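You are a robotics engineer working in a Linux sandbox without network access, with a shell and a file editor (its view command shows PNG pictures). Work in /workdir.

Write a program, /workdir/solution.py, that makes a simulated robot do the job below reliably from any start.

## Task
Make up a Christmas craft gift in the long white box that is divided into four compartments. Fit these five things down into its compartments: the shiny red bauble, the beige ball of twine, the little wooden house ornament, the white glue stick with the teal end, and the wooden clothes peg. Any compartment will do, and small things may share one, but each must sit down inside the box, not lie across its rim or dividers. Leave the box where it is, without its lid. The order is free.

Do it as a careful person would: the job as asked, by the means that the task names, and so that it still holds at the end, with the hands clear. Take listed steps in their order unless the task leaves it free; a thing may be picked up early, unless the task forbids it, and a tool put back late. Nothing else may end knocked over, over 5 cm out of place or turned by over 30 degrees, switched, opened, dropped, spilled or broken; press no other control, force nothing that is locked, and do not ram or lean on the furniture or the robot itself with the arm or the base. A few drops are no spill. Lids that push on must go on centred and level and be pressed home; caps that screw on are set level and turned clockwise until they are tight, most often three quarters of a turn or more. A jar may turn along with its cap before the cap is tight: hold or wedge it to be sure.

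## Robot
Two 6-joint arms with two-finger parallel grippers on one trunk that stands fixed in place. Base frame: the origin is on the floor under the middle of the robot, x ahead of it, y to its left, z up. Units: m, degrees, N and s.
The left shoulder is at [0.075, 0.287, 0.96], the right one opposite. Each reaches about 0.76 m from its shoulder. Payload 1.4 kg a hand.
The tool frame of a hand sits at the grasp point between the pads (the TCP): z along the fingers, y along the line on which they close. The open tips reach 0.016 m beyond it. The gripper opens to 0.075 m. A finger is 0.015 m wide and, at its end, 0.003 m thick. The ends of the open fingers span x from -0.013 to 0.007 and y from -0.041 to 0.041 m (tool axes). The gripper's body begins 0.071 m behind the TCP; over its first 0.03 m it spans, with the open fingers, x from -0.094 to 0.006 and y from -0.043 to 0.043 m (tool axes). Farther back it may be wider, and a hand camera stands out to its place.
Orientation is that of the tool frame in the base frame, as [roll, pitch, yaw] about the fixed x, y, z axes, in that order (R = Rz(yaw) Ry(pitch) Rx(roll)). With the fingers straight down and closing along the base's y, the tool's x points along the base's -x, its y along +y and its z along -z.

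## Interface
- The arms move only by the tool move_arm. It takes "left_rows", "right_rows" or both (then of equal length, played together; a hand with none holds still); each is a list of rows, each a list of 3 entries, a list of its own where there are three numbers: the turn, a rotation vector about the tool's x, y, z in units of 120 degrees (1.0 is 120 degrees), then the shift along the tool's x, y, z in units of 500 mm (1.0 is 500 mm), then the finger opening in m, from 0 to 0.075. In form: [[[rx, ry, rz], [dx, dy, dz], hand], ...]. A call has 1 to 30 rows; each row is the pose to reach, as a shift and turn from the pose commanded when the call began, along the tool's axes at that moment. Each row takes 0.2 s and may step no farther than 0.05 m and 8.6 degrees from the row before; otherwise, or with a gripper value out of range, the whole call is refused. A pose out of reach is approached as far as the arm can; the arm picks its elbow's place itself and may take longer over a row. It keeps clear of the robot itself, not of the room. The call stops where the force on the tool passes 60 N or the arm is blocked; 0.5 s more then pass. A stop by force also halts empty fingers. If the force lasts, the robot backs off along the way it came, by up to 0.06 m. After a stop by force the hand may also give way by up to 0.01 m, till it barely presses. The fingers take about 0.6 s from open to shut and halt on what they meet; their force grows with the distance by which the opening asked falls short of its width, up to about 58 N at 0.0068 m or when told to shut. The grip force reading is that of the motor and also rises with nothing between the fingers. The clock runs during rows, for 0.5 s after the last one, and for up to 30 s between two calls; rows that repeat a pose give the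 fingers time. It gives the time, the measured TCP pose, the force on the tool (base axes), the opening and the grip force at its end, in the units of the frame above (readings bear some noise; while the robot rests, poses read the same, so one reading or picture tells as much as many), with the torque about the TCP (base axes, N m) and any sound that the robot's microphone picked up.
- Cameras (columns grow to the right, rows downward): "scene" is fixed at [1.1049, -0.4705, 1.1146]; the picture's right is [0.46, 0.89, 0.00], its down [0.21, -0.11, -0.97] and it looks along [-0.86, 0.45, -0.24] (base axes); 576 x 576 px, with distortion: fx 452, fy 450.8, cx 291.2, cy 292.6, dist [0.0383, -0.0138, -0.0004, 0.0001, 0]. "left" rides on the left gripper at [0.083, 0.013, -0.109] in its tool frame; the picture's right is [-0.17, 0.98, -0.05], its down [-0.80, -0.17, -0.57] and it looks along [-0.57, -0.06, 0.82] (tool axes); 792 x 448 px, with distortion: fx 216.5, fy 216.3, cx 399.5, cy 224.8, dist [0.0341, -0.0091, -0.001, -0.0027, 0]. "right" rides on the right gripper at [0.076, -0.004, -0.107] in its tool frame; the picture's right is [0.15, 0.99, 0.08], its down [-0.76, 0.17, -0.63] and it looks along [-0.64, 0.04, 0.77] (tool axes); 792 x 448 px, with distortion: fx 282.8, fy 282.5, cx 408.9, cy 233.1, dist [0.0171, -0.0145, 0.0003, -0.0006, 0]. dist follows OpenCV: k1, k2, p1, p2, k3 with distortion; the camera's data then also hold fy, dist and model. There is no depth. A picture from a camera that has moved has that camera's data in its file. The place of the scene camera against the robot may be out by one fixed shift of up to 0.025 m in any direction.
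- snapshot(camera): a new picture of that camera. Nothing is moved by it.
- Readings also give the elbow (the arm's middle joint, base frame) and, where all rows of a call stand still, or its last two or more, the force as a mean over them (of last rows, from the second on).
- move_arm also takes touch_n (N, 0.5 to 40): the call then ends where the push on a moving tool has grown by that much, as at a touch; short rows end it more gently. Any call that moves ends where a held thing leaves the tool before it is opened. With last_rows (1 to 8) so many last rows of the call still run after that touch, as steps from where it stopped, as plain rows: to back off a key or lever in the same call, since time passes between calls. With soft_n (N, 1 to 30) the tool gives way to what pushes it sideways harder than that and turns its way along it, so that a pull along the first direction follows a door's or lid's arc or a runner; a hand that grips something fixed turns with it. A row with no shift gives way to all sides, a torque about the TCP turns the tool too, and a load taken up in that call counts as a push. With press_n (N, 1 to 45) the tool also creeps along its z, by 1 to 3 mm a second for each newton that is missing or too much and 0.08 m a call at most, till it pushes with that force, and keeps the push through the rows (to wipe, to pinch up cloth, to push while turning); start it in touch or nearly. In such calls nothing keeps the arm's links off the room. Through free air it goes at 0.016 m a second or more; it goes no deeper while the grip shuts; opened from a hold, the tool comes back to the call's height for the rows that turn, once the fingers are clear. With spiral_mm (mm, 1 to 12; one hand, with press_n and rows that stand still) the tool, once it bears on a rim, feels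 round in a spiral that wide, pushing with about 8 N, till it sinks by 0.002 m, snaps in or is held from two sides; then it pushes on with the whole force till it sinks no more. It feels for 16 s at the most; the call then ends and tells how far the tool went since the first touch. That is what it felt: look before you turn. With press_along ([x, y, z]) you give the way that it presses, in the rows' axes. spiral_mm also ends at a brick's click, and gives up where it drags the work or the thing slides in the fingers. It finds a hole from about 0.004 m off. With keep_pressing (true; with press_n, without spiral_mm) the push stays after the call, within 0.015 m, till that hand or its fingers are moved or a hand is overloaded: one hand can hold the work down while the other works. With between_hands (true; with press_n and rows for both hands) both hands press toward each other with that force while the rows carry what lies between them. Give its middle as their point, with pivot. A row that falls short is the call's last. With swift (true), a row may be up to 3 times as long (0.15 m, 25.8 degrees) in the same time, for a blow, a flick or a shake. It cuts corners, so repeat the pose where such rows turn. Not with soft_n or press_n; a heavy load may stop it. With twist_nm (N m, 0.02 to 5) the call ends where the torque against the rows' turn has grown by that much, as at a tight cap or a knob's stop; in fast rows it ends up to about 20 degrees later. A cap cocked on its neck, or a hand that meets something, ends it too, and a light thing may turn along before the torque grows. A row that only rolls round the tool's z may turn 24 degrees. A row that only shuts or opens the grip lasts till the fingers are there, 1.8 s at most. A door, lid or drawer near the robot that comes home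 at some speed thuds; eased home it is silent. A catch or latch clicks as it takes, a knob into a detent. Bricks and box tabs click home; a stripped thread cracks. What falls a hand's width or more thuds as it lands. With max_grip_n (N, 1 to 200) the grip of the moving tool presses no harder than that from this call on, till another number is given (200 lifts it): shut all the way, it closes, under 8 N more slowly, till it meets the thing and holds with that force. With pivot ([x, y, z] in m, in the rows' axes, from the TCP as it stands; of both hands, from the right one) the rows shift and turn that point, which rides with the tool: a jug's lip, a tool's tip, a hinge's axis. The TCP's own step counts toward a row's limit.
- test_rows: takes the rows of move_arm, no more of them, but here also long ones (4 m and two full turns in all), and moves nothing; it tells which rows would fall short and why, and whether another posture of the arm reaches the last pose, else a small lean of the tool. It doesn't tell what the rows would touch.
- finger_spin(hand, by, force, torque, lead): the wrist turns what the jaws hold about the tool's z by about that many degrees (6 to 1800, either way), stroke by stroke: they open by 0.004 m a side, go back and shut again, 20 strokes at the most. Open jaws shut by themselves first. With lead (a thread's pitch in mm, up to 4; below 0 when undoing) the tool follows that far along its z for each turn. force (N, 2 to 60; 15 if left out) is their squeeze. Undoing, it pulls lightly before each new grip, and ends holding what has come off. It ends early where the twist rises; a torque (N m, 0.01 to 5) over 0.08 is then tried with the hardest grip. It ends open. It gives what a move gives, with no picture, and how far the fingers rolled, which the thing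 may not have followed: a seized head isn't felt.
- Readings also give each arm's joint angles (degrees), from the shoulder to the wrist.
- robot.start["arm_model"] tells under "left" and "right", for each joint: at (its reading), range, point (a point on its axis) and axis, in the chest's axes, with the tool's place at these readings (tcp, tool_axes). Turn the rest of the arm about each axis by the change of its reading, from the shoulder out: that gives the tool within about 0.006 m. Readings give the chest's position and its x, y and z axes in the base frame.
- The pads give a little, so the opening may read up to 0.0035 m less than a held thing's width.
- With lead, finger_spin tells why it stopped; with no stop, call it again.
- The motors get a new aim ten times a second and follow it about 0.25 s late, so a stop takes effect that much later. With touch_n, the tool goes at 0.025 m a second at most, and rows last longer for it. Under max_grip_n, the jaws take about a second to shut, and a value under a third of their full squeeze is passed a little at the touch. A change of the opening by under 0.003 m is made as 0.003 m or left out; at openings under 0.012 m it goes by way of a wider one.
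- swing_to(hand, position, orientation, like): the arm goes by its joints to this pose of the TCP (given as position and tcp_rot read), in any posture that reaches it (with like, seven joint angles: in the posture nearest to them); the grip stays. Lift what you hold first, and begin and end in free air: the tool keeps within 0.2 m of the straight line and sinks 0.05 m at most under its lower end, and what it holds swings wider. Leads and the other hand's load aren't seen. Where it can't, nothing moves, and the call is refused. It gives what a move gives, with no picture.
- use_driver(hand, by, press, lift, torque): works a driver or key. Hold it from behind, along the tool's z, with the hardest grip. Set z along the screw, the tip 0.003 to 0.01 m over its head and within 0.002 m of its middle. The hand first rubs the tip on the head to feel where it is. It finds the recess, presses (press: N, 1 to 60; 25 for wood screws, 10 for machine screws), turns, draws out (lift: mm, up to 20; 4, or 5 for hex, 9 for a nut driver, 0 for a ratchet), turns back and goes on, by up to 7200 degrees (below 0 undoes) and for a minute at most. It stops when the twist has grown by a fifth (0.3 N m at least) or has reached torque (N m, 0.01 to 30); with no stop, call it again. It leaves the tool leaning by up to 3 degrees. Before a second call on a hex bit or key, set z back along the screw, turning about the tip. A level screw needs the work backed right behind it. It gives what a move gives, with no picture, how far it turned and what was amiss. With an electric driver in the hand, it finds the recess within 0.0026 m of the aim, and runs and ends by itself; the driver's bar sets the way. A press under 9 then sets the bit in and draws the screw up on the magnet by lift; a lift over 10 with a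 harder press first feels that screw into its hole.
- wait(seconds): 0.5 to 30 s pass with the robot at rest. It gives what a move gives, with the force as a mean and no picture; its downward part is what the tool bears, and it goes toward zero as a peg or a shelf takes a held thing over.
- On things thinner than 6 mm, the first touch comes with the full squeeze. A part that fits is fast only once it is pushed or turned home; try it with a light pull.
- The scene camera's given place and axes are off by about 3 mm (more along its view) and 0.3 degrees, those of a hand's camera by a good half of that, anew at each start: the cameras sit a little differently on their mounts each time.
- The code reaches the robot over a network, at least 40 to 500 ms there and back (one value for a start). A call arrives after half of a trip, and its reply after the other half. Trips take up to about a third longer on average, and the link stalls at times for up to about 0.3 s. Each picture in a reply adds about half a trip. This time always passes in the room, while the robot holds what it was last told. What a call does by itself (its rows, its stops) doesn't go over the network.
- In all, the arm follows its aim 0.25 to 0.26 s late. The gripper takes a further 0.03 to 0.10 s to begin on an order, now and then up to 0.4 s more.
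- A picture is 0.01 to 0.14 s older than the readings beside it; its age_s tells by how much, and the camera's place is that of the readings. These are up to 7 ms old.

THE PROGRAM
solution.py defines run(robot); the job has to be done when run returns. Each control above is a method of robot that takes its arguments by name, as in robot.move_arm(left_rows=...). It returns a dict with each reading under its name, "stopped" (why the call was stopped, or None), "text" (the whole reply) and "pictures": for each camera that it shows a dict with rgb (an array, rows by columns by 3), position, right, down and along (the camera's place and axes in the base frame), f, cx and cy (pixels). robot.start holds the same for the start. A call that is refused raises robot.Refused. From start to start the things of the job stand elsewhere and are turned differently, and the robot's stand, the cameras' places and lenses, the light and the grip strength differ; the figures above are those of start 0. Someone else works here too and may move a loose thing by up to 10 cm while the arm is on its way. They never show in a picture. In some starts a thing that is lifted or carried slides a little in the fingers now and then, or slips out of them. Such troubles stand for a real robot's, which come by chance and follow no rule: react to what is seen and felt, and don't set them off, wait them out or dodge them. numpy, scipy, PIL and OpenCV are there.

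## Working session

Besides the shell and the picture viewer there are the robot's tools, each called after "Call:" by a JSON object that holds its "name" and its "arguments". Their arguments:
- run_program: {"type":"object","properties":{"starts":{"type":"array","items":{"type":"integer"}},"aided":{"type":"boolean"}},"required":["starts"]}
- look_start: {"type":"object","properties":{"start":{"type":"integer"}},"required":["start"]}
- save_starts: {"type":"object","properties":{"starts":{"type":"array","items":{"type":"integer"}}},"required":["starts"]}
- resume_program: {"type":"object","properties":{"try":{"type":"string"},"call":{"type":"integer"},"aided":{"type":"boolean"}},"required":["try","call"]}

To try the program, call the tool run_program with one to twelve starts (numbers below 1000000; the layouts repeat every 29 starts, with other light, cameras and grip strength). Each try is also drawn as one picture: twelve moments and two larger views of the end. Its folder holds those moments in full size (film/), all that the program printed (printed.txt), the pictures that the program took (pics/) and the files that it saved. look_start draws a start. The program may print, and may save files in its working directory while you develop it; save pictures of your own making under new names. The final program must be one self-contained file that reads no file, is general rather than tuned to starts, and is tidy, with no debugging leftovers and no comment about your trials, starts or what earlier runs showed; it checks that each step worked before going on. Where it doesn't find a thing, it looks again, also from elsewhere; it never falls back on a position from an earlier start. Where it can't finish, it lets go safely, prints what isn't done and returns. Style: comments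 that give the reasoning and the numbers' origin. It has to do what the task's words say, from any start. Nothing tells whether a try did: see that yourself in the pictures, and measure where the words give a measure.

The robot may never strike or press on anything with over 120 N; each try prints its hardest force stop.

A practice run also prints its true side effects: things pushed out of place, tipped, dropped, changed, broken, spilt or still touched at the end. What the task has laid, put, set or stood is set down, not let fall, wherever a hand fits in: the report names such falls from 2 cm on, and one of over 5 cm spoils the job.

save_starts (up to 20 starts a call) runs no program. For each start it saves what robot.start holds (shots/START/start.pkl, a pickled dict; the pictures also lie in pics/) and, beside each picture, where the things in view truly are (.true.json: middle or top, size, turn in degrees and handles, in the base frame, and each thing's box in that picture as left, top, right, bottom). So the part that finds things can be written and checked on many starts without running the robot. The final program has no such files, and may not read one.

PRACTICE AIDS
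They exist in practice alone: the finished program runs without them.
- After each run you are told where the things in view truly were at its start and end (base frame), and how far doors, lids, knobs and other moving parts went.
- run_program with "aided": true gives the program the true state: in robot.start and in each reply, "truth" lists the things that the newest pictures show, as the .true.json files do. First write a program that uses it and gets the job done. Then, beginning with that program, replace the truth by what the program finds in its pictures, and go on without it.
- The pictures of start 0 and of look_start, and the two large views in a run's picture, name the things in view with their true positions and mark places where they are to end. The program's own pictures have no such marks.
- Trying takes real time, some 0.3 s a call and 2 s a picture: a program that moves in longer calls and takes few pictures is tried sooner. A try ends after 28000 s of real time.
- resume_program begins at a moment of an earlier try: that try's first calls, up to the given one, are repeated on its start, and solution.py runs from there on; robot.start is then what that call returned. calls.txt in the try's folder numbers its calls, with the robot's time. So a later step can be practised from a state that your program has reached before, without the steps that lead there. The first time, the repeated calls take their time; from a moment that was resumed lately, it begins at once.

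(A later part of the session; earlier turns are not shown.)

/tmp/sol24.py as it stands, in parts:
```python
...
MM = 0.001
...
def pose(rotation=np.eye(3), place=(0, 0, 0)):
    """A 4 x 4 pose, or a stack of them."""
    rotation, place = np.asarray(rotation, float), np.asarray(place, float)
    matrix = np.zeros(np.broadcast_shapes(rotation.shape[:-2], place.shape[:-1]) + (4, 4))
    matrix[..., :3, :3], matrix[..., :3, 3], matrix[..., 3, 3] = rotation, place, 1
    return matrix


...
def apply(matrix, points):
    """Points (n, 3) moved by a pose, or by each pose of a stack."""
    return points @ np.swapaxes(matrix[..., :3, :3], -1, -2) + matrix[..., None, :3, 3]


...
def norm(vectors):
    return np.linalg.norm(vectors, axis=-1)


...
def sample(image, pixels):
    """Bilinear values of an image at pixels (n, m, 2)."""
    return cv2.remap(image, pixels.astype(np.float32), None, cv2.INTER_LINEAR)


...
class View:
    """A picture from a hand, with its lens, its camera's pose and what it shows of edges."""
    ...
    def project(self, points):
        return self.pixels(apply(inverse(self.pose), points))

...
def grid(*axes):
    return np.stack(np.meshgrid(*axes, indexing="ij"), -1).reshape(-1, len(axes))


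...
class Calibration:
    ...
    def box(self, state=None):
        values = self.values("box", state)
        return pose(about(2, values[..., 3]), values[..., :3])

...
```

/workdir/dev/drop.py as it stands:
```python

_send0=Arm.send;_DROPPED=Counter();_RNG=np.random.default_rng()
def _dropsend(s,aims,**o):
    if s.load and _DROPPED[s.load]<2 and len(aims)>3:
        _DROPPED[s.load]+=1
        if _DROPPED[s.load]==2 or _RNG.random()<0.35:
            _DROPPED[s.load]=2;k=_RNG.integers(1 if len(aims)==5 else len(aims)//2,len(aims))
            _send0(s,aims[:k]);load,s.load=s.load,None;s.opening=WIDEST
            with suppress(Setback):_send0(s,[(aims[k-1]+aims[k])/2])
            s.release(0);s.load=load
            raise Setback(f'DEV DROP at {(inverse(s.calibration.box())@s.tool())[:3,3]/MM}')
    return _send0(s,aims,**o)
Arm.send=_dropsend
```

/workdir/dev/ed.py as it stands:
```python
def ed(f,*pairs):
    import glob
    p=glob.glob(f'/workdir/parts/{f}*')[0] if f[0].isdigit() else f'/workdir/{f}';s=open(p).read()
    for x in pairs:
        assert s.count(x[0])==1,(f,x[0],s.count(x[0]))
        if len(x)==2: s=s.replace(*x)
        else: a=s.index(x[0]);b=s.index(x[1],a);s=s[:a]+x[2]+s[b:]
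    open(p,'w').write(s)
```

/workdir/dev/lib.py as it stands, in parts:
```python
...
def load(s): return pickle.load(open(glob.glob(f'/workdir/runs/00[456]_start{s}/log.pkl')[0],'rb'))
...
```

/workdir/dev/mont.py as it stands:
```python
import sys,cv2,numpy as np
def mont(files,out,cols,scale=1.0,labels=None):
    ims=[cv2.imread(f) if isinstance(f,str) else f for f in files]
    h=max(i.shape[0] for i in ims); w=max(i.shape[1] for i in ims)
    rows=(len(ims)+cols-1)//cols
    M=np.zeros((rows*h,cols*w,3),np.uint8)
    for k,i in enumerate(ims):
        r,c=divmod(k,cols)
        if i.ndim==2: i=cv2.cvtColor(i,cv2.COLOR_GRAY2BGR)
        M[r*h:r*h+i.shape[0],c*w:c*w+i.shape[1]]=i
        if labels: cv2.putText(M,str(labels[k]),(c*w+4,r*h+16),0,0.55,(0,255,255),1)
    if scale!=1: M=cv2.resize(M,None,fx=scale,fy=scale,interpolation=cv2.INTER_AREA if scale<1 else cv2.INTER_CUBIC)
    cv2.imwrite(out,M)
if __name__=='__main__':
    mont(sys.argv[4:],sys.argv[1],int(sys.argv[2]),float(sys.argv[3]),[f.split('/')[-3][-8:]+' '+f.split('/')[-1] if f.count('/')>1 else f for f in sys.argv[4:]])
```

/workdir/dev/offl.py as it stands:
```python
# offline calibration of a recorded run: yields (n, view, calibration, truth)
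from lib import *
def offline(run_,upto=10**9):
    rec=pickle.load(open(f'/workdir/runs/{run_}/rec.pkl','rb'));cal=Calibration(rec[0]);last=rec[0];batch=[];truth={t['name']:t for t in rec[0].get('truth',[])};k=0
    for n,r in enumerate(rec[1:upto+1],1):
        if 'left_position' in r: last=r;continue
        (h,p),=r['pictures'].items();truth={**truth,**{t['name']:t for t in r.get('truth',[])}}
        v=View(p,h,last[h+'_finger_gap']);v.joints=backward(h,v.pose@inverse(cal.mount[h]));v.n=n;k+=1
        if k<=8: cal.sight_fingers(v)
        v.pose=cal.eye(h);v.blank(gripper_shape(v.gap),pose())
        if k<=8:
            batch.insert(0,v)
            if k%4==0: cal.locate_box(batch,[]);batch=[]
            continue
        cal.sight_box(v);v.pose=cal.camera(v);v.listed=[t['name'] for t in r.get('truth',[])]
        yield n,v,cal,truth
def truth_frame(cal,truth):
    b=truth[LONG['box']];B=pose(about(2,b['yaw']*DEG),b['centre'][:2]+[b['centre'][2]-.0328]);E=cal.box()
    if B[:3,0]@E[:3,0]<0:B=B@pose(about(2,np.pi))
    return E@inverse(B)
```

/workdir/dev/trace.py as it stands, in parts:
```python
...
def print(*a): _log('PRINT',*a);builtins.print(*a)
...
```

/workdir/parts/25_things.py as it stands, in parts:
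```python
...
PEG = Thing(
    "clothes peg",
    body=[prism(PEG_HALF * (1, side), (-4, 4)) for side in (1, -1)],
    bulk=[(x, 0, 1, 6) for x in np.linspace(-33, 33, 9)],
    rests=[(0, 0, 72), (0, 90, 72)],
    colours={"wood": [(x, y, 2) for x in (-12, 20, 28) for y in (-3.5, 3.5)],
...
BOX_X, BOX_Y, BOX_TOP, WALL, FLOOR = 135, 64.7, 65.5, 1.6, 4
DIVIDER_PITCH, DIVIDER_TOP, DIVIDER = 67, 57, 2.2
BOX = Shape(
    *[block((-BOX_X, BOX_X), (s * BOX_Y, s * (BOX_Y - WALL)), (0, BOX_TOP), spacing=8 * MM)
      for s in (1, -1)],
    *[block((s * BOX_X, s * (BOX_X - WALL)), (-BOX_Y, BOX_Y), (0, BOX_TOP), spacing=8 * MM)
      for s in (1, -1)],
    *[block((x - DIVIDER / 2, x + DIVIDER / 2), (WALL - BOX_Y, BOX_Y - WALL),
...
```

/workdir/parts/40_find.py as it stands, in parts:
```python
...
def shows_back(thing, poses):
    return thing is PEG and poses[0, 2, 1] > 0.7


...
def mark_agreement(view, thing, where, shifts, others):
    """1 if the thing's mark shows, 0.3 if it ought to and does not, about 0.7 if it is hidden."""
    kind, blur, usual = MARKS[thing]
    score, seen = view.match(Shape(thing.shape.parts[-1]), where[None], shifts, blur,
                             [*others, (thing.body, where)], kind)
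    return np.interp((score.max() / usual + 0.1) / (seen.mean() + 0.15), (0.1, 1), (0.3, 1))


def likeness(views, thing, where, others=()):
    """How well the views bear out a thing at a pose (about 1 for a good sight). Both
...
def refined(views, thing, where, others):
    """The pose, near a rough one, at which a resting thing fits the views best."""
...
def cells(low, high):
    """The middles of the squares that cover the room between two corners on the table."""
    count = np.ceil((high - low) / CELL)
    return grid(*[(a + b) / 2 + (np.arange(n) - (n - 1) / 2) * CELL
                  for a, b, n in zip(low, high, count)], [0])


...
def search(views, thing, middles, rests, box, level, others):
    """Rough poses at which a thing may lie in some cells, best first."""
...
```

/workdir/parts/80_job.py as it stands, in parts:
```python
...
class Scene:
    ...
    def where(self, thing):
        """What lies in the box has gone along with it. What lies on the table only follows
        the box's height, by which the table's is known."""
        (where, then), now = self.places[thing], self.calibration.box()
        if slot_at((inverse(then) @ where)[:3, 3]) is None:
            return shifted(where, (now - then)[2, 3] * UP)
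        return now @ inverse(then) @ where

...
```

View /tmp/m.png

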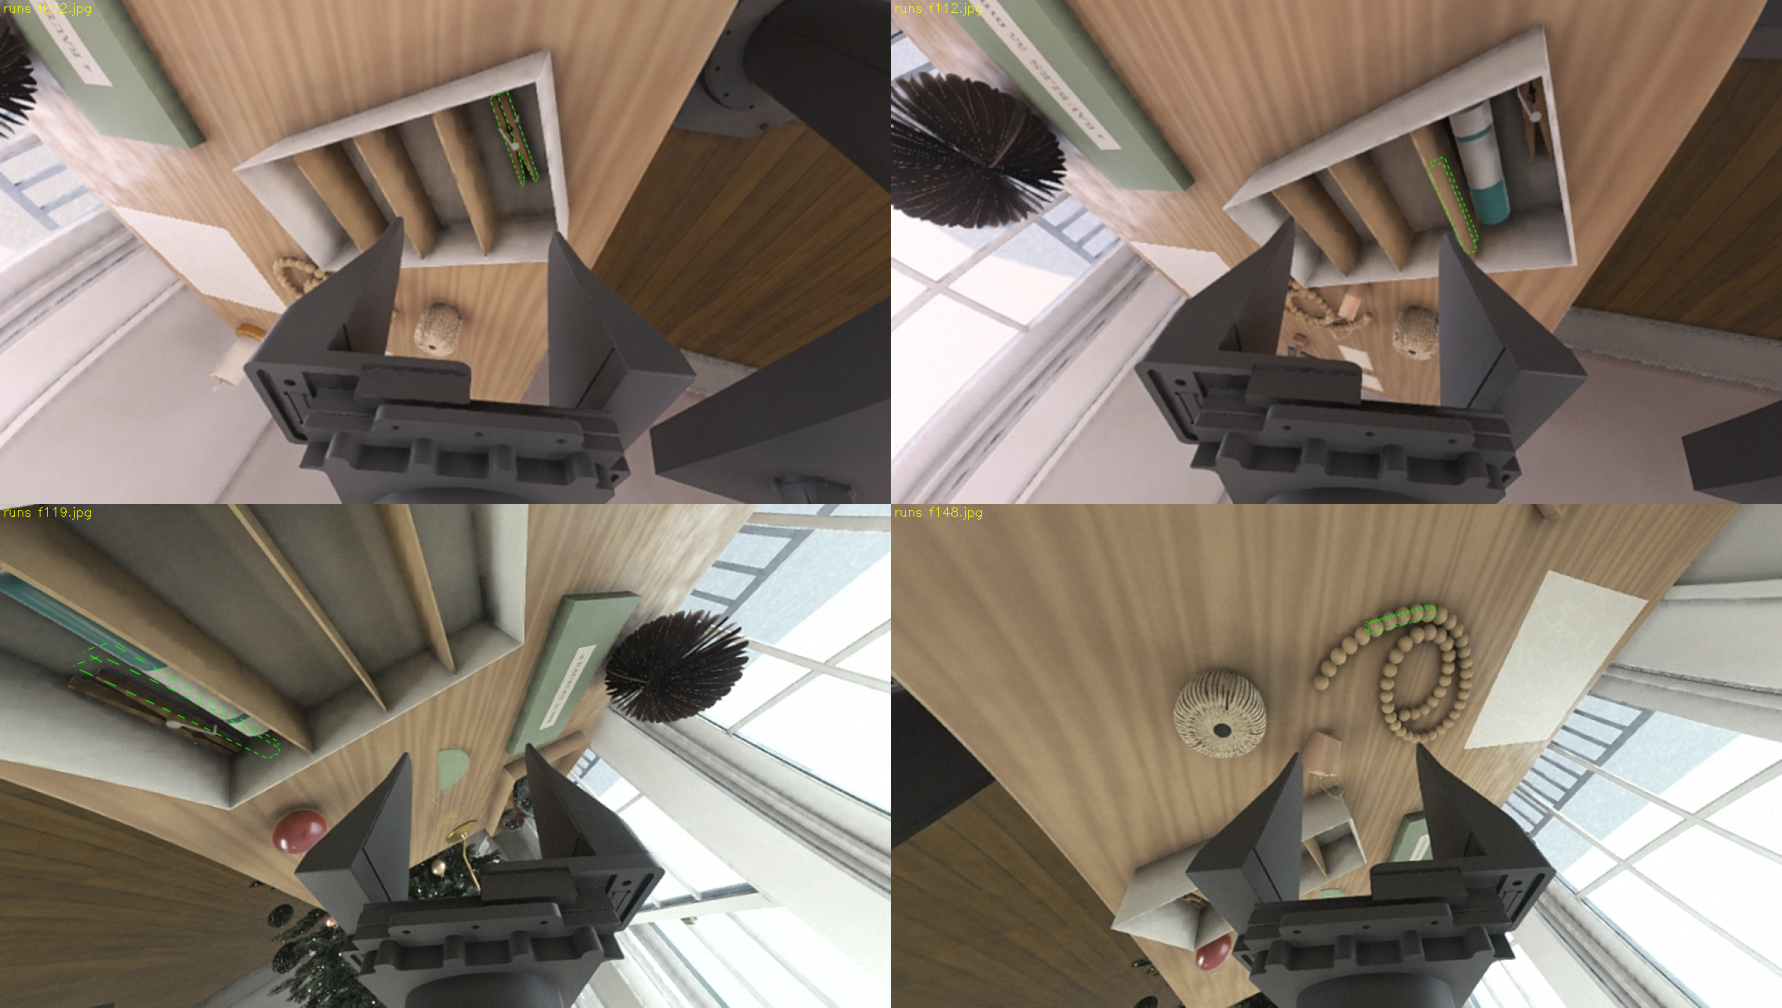

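```bash
cd /workdir && ls dev; cat dev/t_cand.py; grep -l "find clothes peg.*rpy\[ *90" runs/*/log.txt; grep -h "peg.*ERR" runs/020_*/log.txt | grep find | sed -E 's/ +/ /g' | cut -c1-140 | head -50
```

```text
aims.py
aims_008_start0.pkl
aims_008_start3.pkl
arm_011_start1.pkl
arm_011_start11.pkl
arm_011_start2.pkl
arm_011_start3.pkl
arm_011_start4.pkl
arm_011_start5.pkl
arm_011_start6.pkl
arm_011_start7.pkl
armdata.py
armerr.pkl
armerr.py
armerr2.py
armerr3.py
armerr4.py
armerr5.py
armerr6.py
armerr7.py
base0.py
boxfit.pkl
boxfit.py
build.sh
cal1.py
cams.pkl
cams.py
cand
col1.py
col2.py
col3.py
collect.py
cover.py
cover2.py
crops.py
dims.py
drop.py
dump.py
ed.py
exp1.py
exp2.py
exp3.py
exp4.py
fing.py
fing2.py
fix_loop.py
fr1.py
fr2.py
fr3.py
fr4.py
fr5.py
fr6.py
g1.py
g2.py
g3.py
grip.py
house1.py
kin_check.py
lag.py
lag2.py
lag3.py
lag4.py
lag5.py
lib.py
loops.py
lp1.py
m1.png
m2.png
mk_cand.py
mk_loop.py
mont.py
offl.py
peg0.py
peg1.py
peg10.py
peg2.py
peg3.pkl
peg3.py
peg4.pkl
peg4.py
peg5.py
peg6.py
peg7.py
peg8.py
peg9.py
pegviews.pkl
quiet.py
rect.py
replay.py
rerun.py
seg.sh
shapes0.py
shapes1.py
shapes2.py
side1.pkl
side1.py
side2.py
side3.py
smoke.py
sol015.py
sol016.py
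sum.sh
t5.py
t6.py
t7.py
t_bb5.py
t_bb6.py
t_cal.py
t_cand.py
t_cand2.py
t_cand3.py
t_cand4.py
t_find.py
t_find3.py
t_held.py
t_held2.py
t_loop.py
t_loop2.py
t_plan.py
t_plan2.py
t_plan3.py
t_tw5.py
t_tw6.py
t_tw7.py
tr.py
trace.py
tw1.py
tw2.py
tw3.py
tw4.py
v014
v020
from lib import *
def data(names):
    for f in sorted(glob.glob('/workdir/dev/cand/*.pkl')):
        P,O=pickle.load(open(f,'rb'));V={}
        for nm,ids,box,tr,cs in O:
            if nm not in names: continue
            for k in ids:
                if k not in V: V[k]=View(P[k][0]);V[k].pose,V[k].usable=P[k][1:];V[k].n=k
            yield os.path.basename(f)[:-4].replace('_start','/'),nm,[V[k] for k in ids],box,tr,cs
def report(names,score,show=None):
    R={};ims=[]
    for run,nm,vs,box,tr,cs in data(names):
        th=TH[nm];oth=[(BOX,box)];S=np.array([(1 if b<=0 else .85)*score(vs,th,w,oth) for b,w in cs]);d=np.array([norm((w-tr[nm])[:2,3]) for b,w in cs]);found=np.array([b>=0 for b,w in cs])
        lim=.035 if nm=='bauble' else .02
        t=S[d<lim].max(initial=0);tf=S[(d<lim)&found].max(initial=0);f=S[d>.035].max(initial=0);kind='S' if len(vs)>1 else 'B' if slot_at((inverse(box)@tr[nm])[:3,3]) is not None else 'C'
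        R.setdefault((nm,kind),[]).append((t,tf,f))
        if show and show(t,tf,f):
            for w,col in (cs[np.argmax(S*(d<lim)+1e-6*~found)][1],(0,255,0)),(cs[np.argmax(S*(d>.035))][1],(0,0,255)):
                v=max(vs,key=lambda v:score([v],th,w,oth));im=draw(v,[(th.shape,w,col)],1,(v.project(w[None,:3,3])[0],80));cv2.putText(im,f'{run} {v.n}{kind} {t if col[1] else f:.2f}',(2,12),0,.4,(255,255,0));ims.append(im)
    for k,v in sorted(R.items()):
        v=np.array(v);print(k,len(v),'true',np.sort(v[:,0])[:6],'med %.2f'%np.median(v[:,0]),'found',np.sort(v[:,1])[:4],'false',np.sort(v[:,2])[::-1][:6])
    if ims: mont(ims[:60],'/tmp/m.png',10)
if __name__=='__main__':
    report(sys.argv[1].split(','),likeness,lambda t,tf,f:tf<float(sys.argv[2]) or f>float(sys.argv[3]))
runs/007_start0/log.txt
runs/025_start113/log.txt
[17 34s] find clothes peg [8, 6, 4, 2, 17, 15, 13, 11] () -> 1.08 [-161.8 -153.6 4. ] rpy[ 0. 0. -87.] ERR [-0.6 1. -0.8] 9s
[19 68s] find clothes peg [19] (0.02, 0.45) -> 1.12 [-161.9 -153.4 4. ] rpy[ 0. 0. -87.] ERR [-0.7 1.2 -0.8] 0s
[19 68s] find clothes peg [19] (0.02, 0.45) -> 1.12 [-161.9 -153.4 4. ] rpy[ 0. 0. -87.] ERR [-0.7 1.2 -0.8] 0s
[26 77s] find clothes peg [26] (0.02, 0.45) -> 1.11 [-161.9 -152.2 4. ] rpy[ 0. 0. -87.] ERR [-0.7 2.4 -0.8] 0s
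[26 77s] find clothes peg [19, 26] (0.02, 0.45) -> 1.11 [-161.9 -152.2 4. ] rpy[ 0. 0. -87.] ERR [-0.7 2.4 -0.8] 0s
[37 99s] find clothes peg [37] (0.042, 0.75) -> 1.17 [-162.3 -152.2 4. ] rpy[ 0. 0. -86.] ERR [-0.4 1.2 -0.8] 0s
[39 119s] find clothes peg [39] (0.02, 0.45) -> 1.12 [-162.6 -153.6 4. ] rpy[ 0. 0. -86.] ERR [-0.7 -0.3 -0.8] 0s
[39 119s] find clothes peg [39] (0.02, 0.45) -> 1.12 [-162.6 -153.6 4. ] rpy[ 0. 0. -86.] ERR [-0.7 -0.3 -0.8] 0s
[46 128s] find clothes peg [46] (0.02, 0.45) -> 1.08 [-162.5 -152.6 4. ] rpy[ 0. 0. -87.] ERR [-0.6 0.8 -0.8] 0s
[46 128s] find clothes peg [39, 46] (0.02, 0.45) -> 1.09 [-162.6 -153.1 4. ] rpy[ 0. 0. -87.] ERR [-0.7 0.3 -0.8] 0s
[70 162s] find clothes peg [70] (0.042, 0.75) -> 0.88 [ 48.1 -15.9 8. ] rpy[ 0. 0. -91.] ERR [ 0.5 0. -0.8] 0s
[277 545s] find clothes peg [277] (0.021, 0.75) -> 0.77 [ 49.6 -17.9 8. ] rpy[ 0. 0. -92.] ERR [ 1.1 -1.7 -0.8] 0s
[18 36s] find clothes peg [9, 7, 5, 3, 18, 16, 14, 12] () -> 0.85 [-206.3 -62.3 4. ] rpy[ 0. 0. 111.] ERR [ 2. -2.5 -0.8] 9s
[20 67s] find clothes peg [20] (0.02, 0.45) -> 1.13 [-206.8 -61.1 4. ] rpy[ 0. 0. 111.] ERR [ 1.5 -1.2 -0.8] 0s
[20 67s] find clothes peg [20] (0.02, 0.45) -> 1.13 [-206.8 -61.1 4. ] rpy[ 0. 0. 111.] ERR [ 1.5 -1.2 -0.8] 0s
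[27 75s] find clothes peg [27] (0.02, 0.45) -> 1.08 [-206.8 -59.6 4. ] rpy[ 0. 0. 111.] ERR [ 1.5 0.2 -0.8] 0s
[27 75s] find clothes peg [20, 27] (0.02, 0.45) -> 1.10 [-206.8 -59.6 4. ] rpy[ 0. 0. 111.] ERR [ 1.5 0.2 -0.8] 0s
[40 100s] find clothes peg [40] (0.042, 0.75) -> 1.14 [-170.8 -57.1 4. ] rpy[ 0. 0. 121.] ERR [ 0.6 -0.8 -0.8] 0s
[43 128s] find clothes peg [43] (0.02, 0.45) -> 1.13 [-170.3 -58.5 4. ] rpy[ 0. 0. 122.] ERR [ 1.1 -2.2 -0.8] 0s
[43 128s] find clothes peg [43] (0.02, 0.45) -> 1.13 [-170.3 -58.5 4. ] rpy[ 0. 0. 122.] ERR [ 1.1 -2.2 -0.8] 0s
[51 135s] find clothes peg [51] (0.02, 0.45) -> 1.18 [-170.7 -57.9 4. ] rpy[ 0. 0. 121.] ERR [ 0.7 -1.6 -0.8] 0s
[51 135s] find clothes peg [43, 51] (0.02, 0.45) -> 1.16 [-170.7 -57.9 4. ] rpy[ 0. 0. 121.] ERR [ 0.7 -1.6 -0.8] 0s
[78 170s] find clothes peg [78] (0.042, 0.75) -> 0.98 [91.5 -3.1 8. ] rpy[ 0. 0. -85.] ERR [ 0.8 2.4 -0.8] 0s
[17 37s] find clothes peg [8, 6, 4, 2, 17, 15, 13, 11] () -> 0.99 [-181.7 -116. 4. ] rpy[ 0. 0. 75.] ERR [ 0.7 -0.7 -0.8] 9s
[19 71s] find clothes peg [19] (0.02, 0.45) -> 1.10 [-181.7 -116.6 4. ] rpy[ 0. 0. 75.] ERR [ 0.7 -1.3 -0.8] 0s
[19 71s] find clothes peg [19] (0.02, 0.45) -> 1.10 [-181.7 -116.6 4. ] rpy[ 0. 0. 75.] ERR [ 0.7 -1.3 -0.8] 0s
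[26 79s] find clothes peg [26] (0.02, 0.45) -> 1.06 [-181.8 -116.2 4. ] rpy[ 0. 0. 75.] ERR [ 0.5 -0.8 -0.8] 0s
[26 79s] find clothes peg [19, 26] (0.02, 0.45) -> 1.08 [-181.8 -116.2 4. ] rpy[ 0. 0. 75.] ERR [ 0.5 -0.8 -0.8] 0s
[38 104s] find clothes peg [38] (0.042, 0.75) -> 0.05 [-119.9 -87.1 132.7] rpy[ 0. -1. 81.] ERR [ 73.9 -54. 126.9] 1s
[38 104s] find clothes peg [38] (0.126, 0.75) -> 0.23 [-119.9 -87.1 132.7] rpy[ 0. -1. 81.] ERR [ 73.9 -54. 126.9] 2s
[40 110s] find clothes peg [40] (0.042, 0.75) -> 0.02 [-119.6 -87. 132.7] rpy[ 0. -1. 81.] ERR [ 74.2 -53.9 126.9] 1s
[40 110s] find clothes peg [40] (0.126, 0.75) -> 0.14 [-119.6 -87. 132.7] rpy[ 0. -1. 81.] ERR [ 74.2 -53.9 126.9] 3s
[42 118s] find clothes peg [42] (0.042, 0.75) -> 0.00 [-119.6 -87. 132.7] rpy[ 0. -1. 81.] ERR [ 74.2 -53.9 126.9] 1s
[42 118s] find clothes peg [42] (0.126, 0.75) -> 0.24 [-119.6 -87. 132.7] rpy[ 0. -1. 81.] ERR [ 74.2 -53.9 126.9] 3s
[42 118s] find clothes peg [38, 40, 42] (0.168,) -> 0.20 [-119.6 -87. 132.7] rpy[ 0. -1. 81.] ERR [ 74.2 -53.9 126.9] 5s
[18 39s] find clothes peg [9, 7, 5, 3, 18, 16, 14, 12] () -> 0.98 [-125.4 -161.9 4. ] rpy[ 0. 0. 83.] ERR [ 0.3 0.1 -0.8] 10s
[21 78s] find clothes peg [21] (0.02, 0.45) -> 1.12 [-124.9 -161.8 4. ] rpy[ 0. 0. 83.] ERR [ 0.8 0.2 -0.8] 0s
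[21 78s] find clothes peg [21] (0.02, 0.45) -> 1.12 [-125. -161.4 4. ] rpy[ 0. 0. 83.] ERR [ 0.8 0.7 -0.8] 0s
[29 88s] find clothes peg [29] (0.02, 0.45) -> 0.99 [-123.8 -162.7 4. ] rpy[ 0. 0. 83.] ERR [ 1.9 -0.7 -0.8] 0s
[29 88s] find clothes peg [21, 29] (0.02, 0.45) -> 1.05 [-124.3 -162.8 4. ] rpy[ 0. 0. 83.] ERR [ 1.4 -0.8 -0.8] 0s
[40 109s] find clothes peg [40] (0.042, 0.75) -> 1.00 [-128.9 -164. 4. ] rpy[ 0. 0. 81.] ERR [-1.1 -2.7 -0.8] 0s
[42 129s] find clothes peg [42] (0.02, 0.45) -> 1.08 [-128.1 -161.9 4. ] rpy[ 0. 0. 81.] ERR [-0.3 -0.6 -0.8] 0s
[42 129s] find clothes peg [42] (0.02, 0.45) -> 1.08 [-128.1 -161.9 4. ] rpy[ 0. 0. 81.] ERR [-0.3 -0.6 -0.8] 0s
[49 139s] find clothes peg [49] (0.02, 0.45) -> 1.06 [-126.5 -162.7 4. ] rpy[ 0. 0. 81.] ERR [ 1.3 -1.5 -0.8] 0s
[49 139s] find clothes peg [42, 49] (0.02, 0.45) -> 1.06 [-126.7 -161.2 4. ] rpy[ 0. 0. 80.] ERR [ 1.2 0. -0.8] 0s
[75 178s] find clothes peg [75] (0.042, 0.75) -> 0.82 [-42.7 13.6 8. ] rpy[ 0. 0. 90.] ERR [ 0.9 0.1 -0.8] 0s
[225 470s] find clothes peg [225] (0.021, 0.75) -> 0.00 [-42.7 13.6 8. ] rpy[ 0. 0. 90.] ERR [ 1.8 1.2 -0.8] 0s
[227 476s] find clothes peg [227] (0.126, 0.75) -> 0.81 [-44.8 13.9 8. ] rpy[ 0. 0. 90.] ERR [-0.2 1.5 -0.8] 1s
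[18 36s] find clothes peg [9, 7, 5, 3, 18, 16, 14, 12] () -> 0.83 [-174.1 -127.8 4. ] rpy[ 0. 0. 178.] ERR [ 1.6 1. -0.8] 9s
[20 68s] find clothes peg [20] (0.02, 0.45) -> 1.16 [-174.9 -127.9 4. ] rpy[ 0. 0. 179.] ERR [ 0.7 0.9 -0.8] 0s
```

```bash
cd /workdir/dev && cat side1.py side2.py side3.py; cat > side4.py <<'E'
from offl import *
vs=[]
for n,v,cal,truth in offline('025_start113',192):
    if n in (72,112,117,119,121,124,126,128,148,150,152,168,170,188,190): v.fields={};v.colours={};vs.append((vars(v),cal.box()))
pickle.dump(vs,open('side4.pkl','wb'))
E
python side4.py
```

```text
from offl import *
out=[];ims=[]
for run_,lo,hi in (('020_start89',35,100),('020_start92',54,120),('020_start95',36,100)):
    for n,v,cal,truth in offline(run_,hi):
        if n<lo or LONG['peg'] not in v.listed: continue
        t=truth[LONG['peg']];T=truth_frame(cal,truth)@pose(about(2,t['yaw']*DEG)@about(0,90*DEG),t['centre'])
        c=v.project(T[None,:3,3])[0];d=norm((T-v.pose)[:3,3])
        if not v.shows(c) or d>.45: continue
        print(run_,n,t,d)
        v.fields={};v.colours={};out.append((run_,n,v,T,cal.box()))
        r=int(v.focal[0]*.06/d);im=cv2.resize(draw(v,[],1,(c,r)),(240,240),interpolation=cv2.INTER_CUBIC);cv2.putText(im,f'{run_[-2:]}:{n} {d:.2f}',(2,12),0,.45,(0,255,255));ims.append(im)
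pickle.dump(out,open('side1.pkl','wb'))
ims=ims[:24];ims+=[ims[0]*0]*(-len(ims)%6)
cv2.imwrite('/tmp/m.png',np.vstack([np.hstack(ims[i:i+6]) for i in range(0,len(ims),6)]))
from lib import *
D=pickle.load(open('side1.pkl','rb'));ims=[]
for run_,n,v,T,B in D:
    g=grid(np.arange(-16,16,.33),np.arange(-50,50,.33));P=np.c_[g[:,1],0*g[:,0]+6,g[:,0]]*MM
    px=v.project(apply(T,P)).reshape(97,-1,2)
    a=sample(np.ascontiguousarray(v.rgb[...,::-1]),px);w=sample(v.colour('warmth').reshape(448,792).astype(np.float32),px)
    w=np.uint8(np.clip((w-np.median(w))*3+128,0,255));im=np.hstack([a,cv2.cvtColor(w,cv2.COLOR_GRAY2BGR)]);cv2.putText(im,f'{run_[-2:]}:{n}',(2,12),0,.45,(0,255,255))
    if v.shows(px).mean()>.8: ims.append(cv2.resize(im,None,fx=.75,fy=.75))
ims+=[ims[0]*0]*(-len(ims)%3)
cv2.imwrite('/tmp/m.png',np.vstack([np.hstack(ims[i:i+3]) for i in range(0,len(ims),3)]))
from lib import *
D=pickle.load(open('side1.pkl','rb'))
for run_,n,v,T,B in D:
    o=[(BOX,B)];t=time.time()
    ps=search([v],PEG,cells(T[:2,3]-.3,T[:2,3]+.3),PEG.rests[1],B,FLOOR,o);ps=[refined([v],PEG,p,o) for p in ps];ps.sort(key=lambda p:-likeness([v],PEG,p,o))
    tr=[p for p in ps if norm((p-T)[:2,3])<.012];fa=[p for p in ps if norm((p-T)[:2,3])>=.012]
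    f=lambda l:('%.2f'%likeness([v],PEG,l[0],o),((l[0]-T)[:2,3]/MM).round()) if l else ''
    print(run_[-2:],n,'%.2f'%likeness([v],PEG,T,o),*f(tr),'| false',*f(fa));v.fields={};v.colours={}
```

```bash
cd /workdir/dev; ls -la side4.pkl; cat > side5.py <<'E'
from lib import *
C=[]
for run_,n,v,T,B in pickle.load(open('side1.pkl','rb')):
    o=[(BOX,B)]
    ps=search([v],PEG,cells(T[:2,3]-.3,T[:2,3]+.3),PEG.rests[1],B,FLOOR,o);ps=[refined([v],PEG,p,o) for p in ps];ps.sort(key=lambda p:-likeness([v],PEG,p,o))
    tr=[p for p in ps if norm((p-T)[:2,3])<.012];fa=[p for p in ps if norm((p-T)[:2,3])>=.04]
    C+=[(1,f'{run_[-2:]}:{n}',v,p,B) for p in tr[:1]]+[(0,f'{run_[-2:]}:{n}',v,p,B) for p in fa[:2]];v.fields={};v.colours={}
for d,B in pickle.load(open('side4.pkl','rb')):
    v=View.__new__(View);vars(v).update(d);o=[(BOX,B)];c=v.pose[:2,3]
    ps=search([v],PEG,cells(c-.3,c+.3),PEG.rests[1],B,FLOOR,o);ps=[refined([v],PEG,p,o) for p in ps];ps.sort(key=lambda p:-likeness([v],PEG,p,o))
    C+=[(0,f'113:{v.n}',v,p,B) for p in ps[:2]];v.fields={};v.colours={}
pickle.dump(C,open('side5.pkl','wb'))
E
python side5.py; cat > side6.py <<'E'
from lib import *
C=pickle.load(open('side5.pkl','rb'));R=[]
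for t,nm,v,T,B in C:
    s=likeness([v],PEG,T,[(BOX,B)])
    g=grid(np.arange(-16,16,.33),np.arange(-50,50,.33));P=np.c_[g[:,1],0*g[:,0]+6,g[:,0]]*MM
    px=v.project(apply(T,P)).reshape(97,-1,2);im=sample(np.ascontiguousarray(v.rgb[...,::-1]),px);cv2.putText(im,f'{nm} {s:.2f}',(2,12),0,.45,(0,255*t,255*(1-t)));R.append((t,s,im));v.fields={};v.colours={}
R.sort(key=lambda r:(-r[0],-r[1]));T=[r for r in R if r[0]];F=[r for r in R if not r[0]]
print('true',np.array([r[1] for r in T]));print('false',np.array([r[1] for r in F[:20]]))
ims=[r[2] for r in T[:20]+F[:20]];ims+=[ims[0]*0]*(-len(ims)%5)
cv2.imwrite('/tmp/m.png',np.vstack([np.hstack(ims[i:i+5]) for i in range(0,len(ims),5)]))
E
python side6.py
```

```text
-rw-r--r-- 1 agent agent 85168305 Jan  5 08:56 side4.pkl
true [1.2  1.2  1.12 1.11 1.1  1.09 1.07 1.06 1.06 1.06 1.05 1.03 0.99 0.98 0.96 0.96 0.95 0.93 0.93 0.92 0.91 0.9  0.9  0.88 0.88]
false [0.81 0.8  0.67 0.67 0.6  0.6  0.52 0.52 0.51 0.51 0.49 0.46 0.39 0.37 0.37 0.34 0.32 0.31 0.31 0.3 ]
```

View /tmp/m.png

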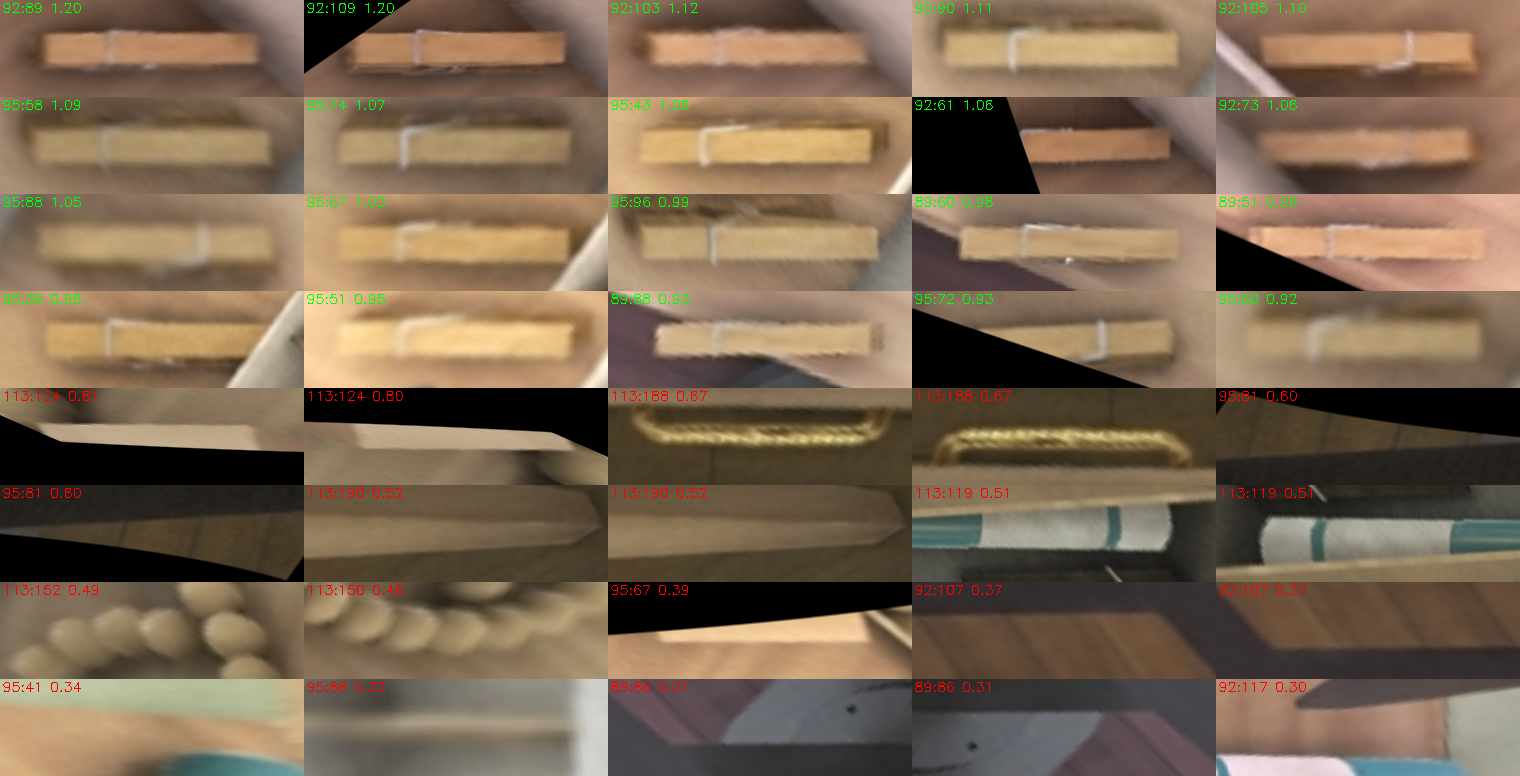

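```bash
cd /workdir/dev && cat > side7.py <<'E'
from lib import *
C=pickle.load(open('side5.pkl','rb'));R=[]
for t,nm,v,T,B in C:
    s=likeness([v],PEG,T,[(BOX,B)]);v.fields={};v.colours={}
    P=grid(np.arange(-25,26),[6],(-2,0,2))*MM
    red,_,blue=sample(v.rgb,v.project(apply(T,P)).reshape(51,3,2)).mean(1).T+4
    grey=np.log(blue/red);bump=grey[5:-5]-np.maximum(grey[:-10],grey[10:]);k=abs(np.arange(-20,21))>8
    R.append((t,s,nm,bump[k].max(),np.arange(-20,21)[k][bump[k].argmax()],np.median(abs(grey-np.median(grey))),norm((T-v.pose)[:3,3])))
R.sort(key=lambda r:(-r[0],-r[1]))
for r in R[:50]: print('%d %.2f %-8s bump %.2f at %3d mad %.3f dist %.2f'%r)
E
python side7.py
```

```text
1 1.20 92:89    bump 0.15 at -14 mad 0.011 dist 0.41
1 1.20 92:109   bump 0.30 at -13 mad 0.009 dist 0.29
1 1.12 92:103   bump 0.12 at -14 mad 0.010 dist 0.43
1 1.11 95:90    bump 0.26 at -17 mad 0.006 dist 0.29
1 1.10 92:105   bump 0.26 at  14 mad 0.006 dist 0.36
1 1.09 95:58    bump 0.17 at -15 mad 0.010 dist 0.37
1 1.07 95:74    bump 0.30 at -17 mad 0.010 dist 0.30
1 1.06 95:43    bump 0.26 at -19 mad 0.011 dist 0.30
1 1.06 92:61    bump 0.02 at  16 mad 0.011 dist 0.22
1 1.06 92:73    bump 0.08 at  12 mad 0.006 dist 0.39
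1 1.05 95:88    bump 0.15 at  17 mad 0.013 dist 0.36
1 1.03 95:67    bump 0.20 at -18 mad 0.010 dist 0.35
1 0.99 95:96    bump 0.27 at -16 mad 0.010 dist 0.23
1 0.98 89:60    bump 0.19 at -13 mad 0.008 dist 0.34
1 0.96 89:51    bump 0.18 at -12 mad 0.009 dist 0.40
1 0.96 95:39    bump 0.31 at -14 mad 0.009 dist 0.29
1 0.95 95:51    bump 0.13 at -18 mad 0.009 dist 0.39
1 0.93 89:88    bump 0.16 at -15 mad 0.010 dist 0.35
1 0.93 95:72    bump 0.33 at  13 mad 0.016 dist 0.30
1 0.92 95:60    bump 0.13 at -17 mad 0.011 dist 0.38
1 0.91 89:86    bump 0.14 at  15 mad 0.012 dist 0.34
1 0.90 89:70    bump 0.19 at -16 mad 0.019 dist 0.44
1 0.90 89:67    bump 0.26 at -12 mad 0.007 dist 0.37
1 0.88 89:54    bump 0.13 at  16 mad 0.016 dist 0.40
1 0.88 92:57    bump 0.01 at  18 mad 0.020 dist 0.24
0 0.81 113:124  bump 0.00 at -15 mad 0.007 dist 0.35
0 0.80 113:124  bump 0.00 at -18 mad 0.007 dist 0.35
0 0.67 113:188  bump 0.06 at -20 mad 0.019 dist 0.28
0 0.67 113:188  bump 0.06 at  20 mad 0.019 dist 0.28
0 0.60 95:81    bump 0.07 at -16 mad 0.046 dist 0.38
0 0.60 95:81    bump 0.07 at  16 mad 0.046 dist 0.38
0 0.52 113:190  bump 0.01 at  16 mad 0.009 dist 0.25
0 0.52 113:190  bump 0.01 at  16 mad 0.009 dist 0.25
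0 0.51 113:119  bump 0.35 at  16 mad 0.008 dist 0.25
0 0.51 113:119  bump 0.35 at -16 mad 0.008 dist 0.25
0 0.49 113:152  bump 0.12 at  19 mad 0.028 dist 0.31
0 0.46 113:150  bump 0.03 at  -9 mad 0.018 dist 0.35
0 0.39 95:67    bump 0.02 at -15 mad 0.004 dist 0.43
0 0.37 92:107   bump 0.04 at -19 mad 0.006 dist 0.45
0 0.37 92:107   bump 0.04 at  19 mad 0.006 dist 0.45
0 0.34 95:41    bump 0.00 at -11 mad 0.006 dist 0.41
0 0.32 95:88    bump 0.01 at -17 mad 0.003 dist 0.44
0 0.31 89:86    bump 0.00 at  19 mad 0.011 dist 0.36
0 0.31 89:86    bump 0.00 at -19 mad 0.011 dist 0.36
0 0.30 92:117   bump 0.04 at -18 mad 0.028 dist 0.19
0 0.29 113:150  bump 0.01 at   9 mad 0.010 dist 0.38
0 0.29 89:88    bump 0.00 at -18 mad 0.001 dist 0.35
0 0.28 95:39    bump 0.01 at  11 mad 0.010 dist 0.39
0 0.25 95:39    bump 0.01 at -20 mad 0.014 dist 0.39
0 0.25 113:152  bump 0.02 at  -9 mad 0.016 dist 0.36
```

```bash
cd /workdir/dev && grep -c wire_agreement ../parts/40_find.py; python - <<'E'
from ed import ed
ed('40',('''def likeness(views, thing, where, others=()):
''','''def wire_agreement(view, where):
    """1 if the spring's wire shows on the back of a peg, 0.5 if not. It crosses 12 to 19 mm
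    from the middle and is 10 to 30 % bluer than the wood, whose hue is even."""
    along = np.arange(-25, 26)
    pixels = view.project(apply(where, grid(along, [6], (-2, 0, 2)) * MM))
    red, _, blue = np.log(sample(view.rgb, pixels.reshape(-1, 3, 2)).mean(1).T + 4)
    hue = blue - red
    bump = (hue[5:-5] - np.maximum(hue[:-10], hue[10:]))[abs(along[5:-5]) > 8].max()
    return np.interp(bump - 3 * np.median(abs(hue - np.median(hue))), (0.02, 0.08), (0.5, 1))


def likeness(views, thing, where, others=()):
'''),('''            form *= mark_agreement(view, thing, where, shifts, others)
''','''            form *= mark_agreement(view, thing, where, shifts, others)
        elif shows_back(thing, where[None]):  # any light strip would pass for it otherwise
            form *= wire_agreement(view, where)
'''))
ed('80',('''        lie on another face, or across the dividers or the rim."""''','''        lie on another face, and all but the short peg across the dividers or the rim."""'''),
('''        for level in FLOOR, DIVIDER_TOP, BOX_TOP:''','''        for level in [FLOOR] if thing is PEG else [FLOOR, DIVIDER_TOP, BOX_TOP]:'''))
E
python side6.py; cd ..; dev/build.sh dev/trace.py dev/drop.py; awk 'length>100' parts/*.py; dev/seg.sh 025_start123 148 167 150
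```

```text
0
true [1.2  1.2  1.12 1.11 1.1  1.09 1.07 1.06 1.05 1.03 0.99 0.98 0.96 0.96 0.95 0.93 0.93 0.92 0.91 0.9  0.9  0.89 0.88 0.53 0.44]
false [0.51 0.51 0.4  0.4  0.33 0.33 0.3  0.3  0.29 0.26 0.26 0.23 0.19 0.19 0.19 0.17 0.16 0.16 0.16 0.15]
2016 solution.py
[148 275s] pic 148 right tilt 37 cant 9 lean 36
[148 275s] in hand pic 148 0.81 seen 1.00 moved [0.5 0.1 -0.8] [0 0 0]
[148 275s] box in pic 148 True 0.47 seen 0.61 [616.8 -7.7 764.9] 6.5
[148 275s] held red bauble [-32.8 25.3 112.6] rpy[5 -2 -97] ray [7 6.6 -2.7]
[148 275s] revise 0s R1 risk 2.5 pick tilt 31 cant 5 lean 30 sk[0 0] grasp [-3.2 0.1 7.3] place tilt 38 cant 9 lean 37 spot [-31.4 25.5 43.9] rpy[5 -2
[149 276s] mv r at [-37.5 21.4 114.3] err [-1.1 0.8 1.5] F [13.5, 7.1, -0.1] gap 54.1 trim [2.5 1.2 8 ] j3 33
[149 276s] lower (0.022,) miss [1.2 -0.6 -1.5]
[150 277s] mv r at [-36.4 21.5 114.5] err [0 0.9 1.7] F [-10.6, -4.6, -2.7] gap 54.1 trim [3 0.9 7.1] j3 33
[151 278s] mv r at [-34.2 23.5 112.9] err [2.2 2 7.9] F [-8.9, -4.0, 0.9] gap 54.1 trim [3 0.6 7.1] j3 32
[152 279s] mv r at [-35.6 20.5 104.7] err [0.8 -0.9 -0.3] F [13.9, 7.0, 0.5] gap 54.1 trim [2.3 -0.4 2.2] j3 34
[153 280s] mv r at [-38 20.2 93.3] err [-1.6 -1.1 -2.2] F [8.0, 4.0, 0.6] gap 54.1 trim [1.9 -0 2.4] j3 38
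[154 281s] mv r at [-36.8 20.8 85.1] err [-0.3 -0.4 -0.8] F [-2.8, -1.3, 0.8] gap 54.1 trim [2.4 0.5 3.8] j3 39
[155 282s] mv r at [-37 21.7 75 ] err [-0.6 0.7 -1.3] F [2.0, 0.4, 2.0] gap 54.1 trim [2.6 0.6 4.3] j3 40
[156 283s] mv r at [-38.3 21 64.7] err [-1.9 0.1 -2.1] F [-12.1, -6.5, -0.9] gap 54.1 trim [2.8 0.3 5.1] j3 42
[157 284s] mv r at [-35 21.3 61.6] err [1.5 0.6 4.3] F [1.5, 1.2, 1.3] gap 54.1 trim [3.6 0.4 6.5] j3 42
[158 285s] mv r at [-35.4 21.8 46.4] err [1 1.2 -1.4] F [8.8, 5.2, 0.9] gap 54.1 trim [3 0.1 3.8] j3 44
[158 285s] lower () miss [-0.9 -1.4 1.3]
[159 291s] grip 65.4 gap 59.2 0.0 at [-36.3 22.1 45.7]
[160 292s] grip 55.9 gap 56.1 0.1 at [-35.2 22.6 45.2]
[161 293s] mv r at [-32.6 23.3 52.9] err [2 1.5 1.7] F [-11.6, -5.0, 0.5] gap 56.4 trim [2.6 -0.5 4.7] j3 40
[162 295s] grip 65.4 gap 65.3 0.0 at [-31.7 23.9 53.9]
[163 296s] mv r at [-26.5 17 98.7] err [0.4 -0.8 -0.3] F [8.6, 4.7, 0.6] gap 65.3 trim [2.6 -0.5 4.7] j3 31
[164 298s] mv r at [-24.2 15.9 141.1] err [2.3 -1 3.9] F [-4.1, -1.4, -1.0] gap 65.3 trim [2.6 -0.5 4.7] j3 29
[165 301s] mv r at [-15.2 7.6 151.2] err [1.1 1.7 3.5] F [11.2, 5.2, 2.3] gap 75.1 trim [2.6 -0.5 4.7] j3 32
[166 301s] pic 166 right tilt 34 cant 31 lean 14
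[166 301s] box in pic 166 True 0.49 seen 0.79 [622.7 -4.4 764.9] 8.2
[166 301s] find red bauble [166] (0.042, 0.75) -> 0.89 [-35.5 26.8 29.8] rpy[-1 -14 -103] 2s
[166 301s] PLAN 5.1 L2 risk 2.1 pick tilt 39 cant -0 lean 39 sk[0 0] grasp [-3.1 0 8.9] place tilt 45 cant -17 lean 42 spot [33.2 -17 42.4] rpy[-8 -16
[166 301s] PLAN 5.1 L3 risk 3.0 pick tilt 56 cant 0 lean 56 sk[0 0] grasp [4 0.4 22.5] place tilt 55 cant 1 lean 55 spot [100.1 22.9 43 ] rpy[1 1 -30]
[167 315s] mv r at [-435 -420 262.2] err [1.6 -2.2 7 ] F [2.7, -2.4, 2.0] gap 75.1 trim [2.6 -0.5 4.7] j3 86
```

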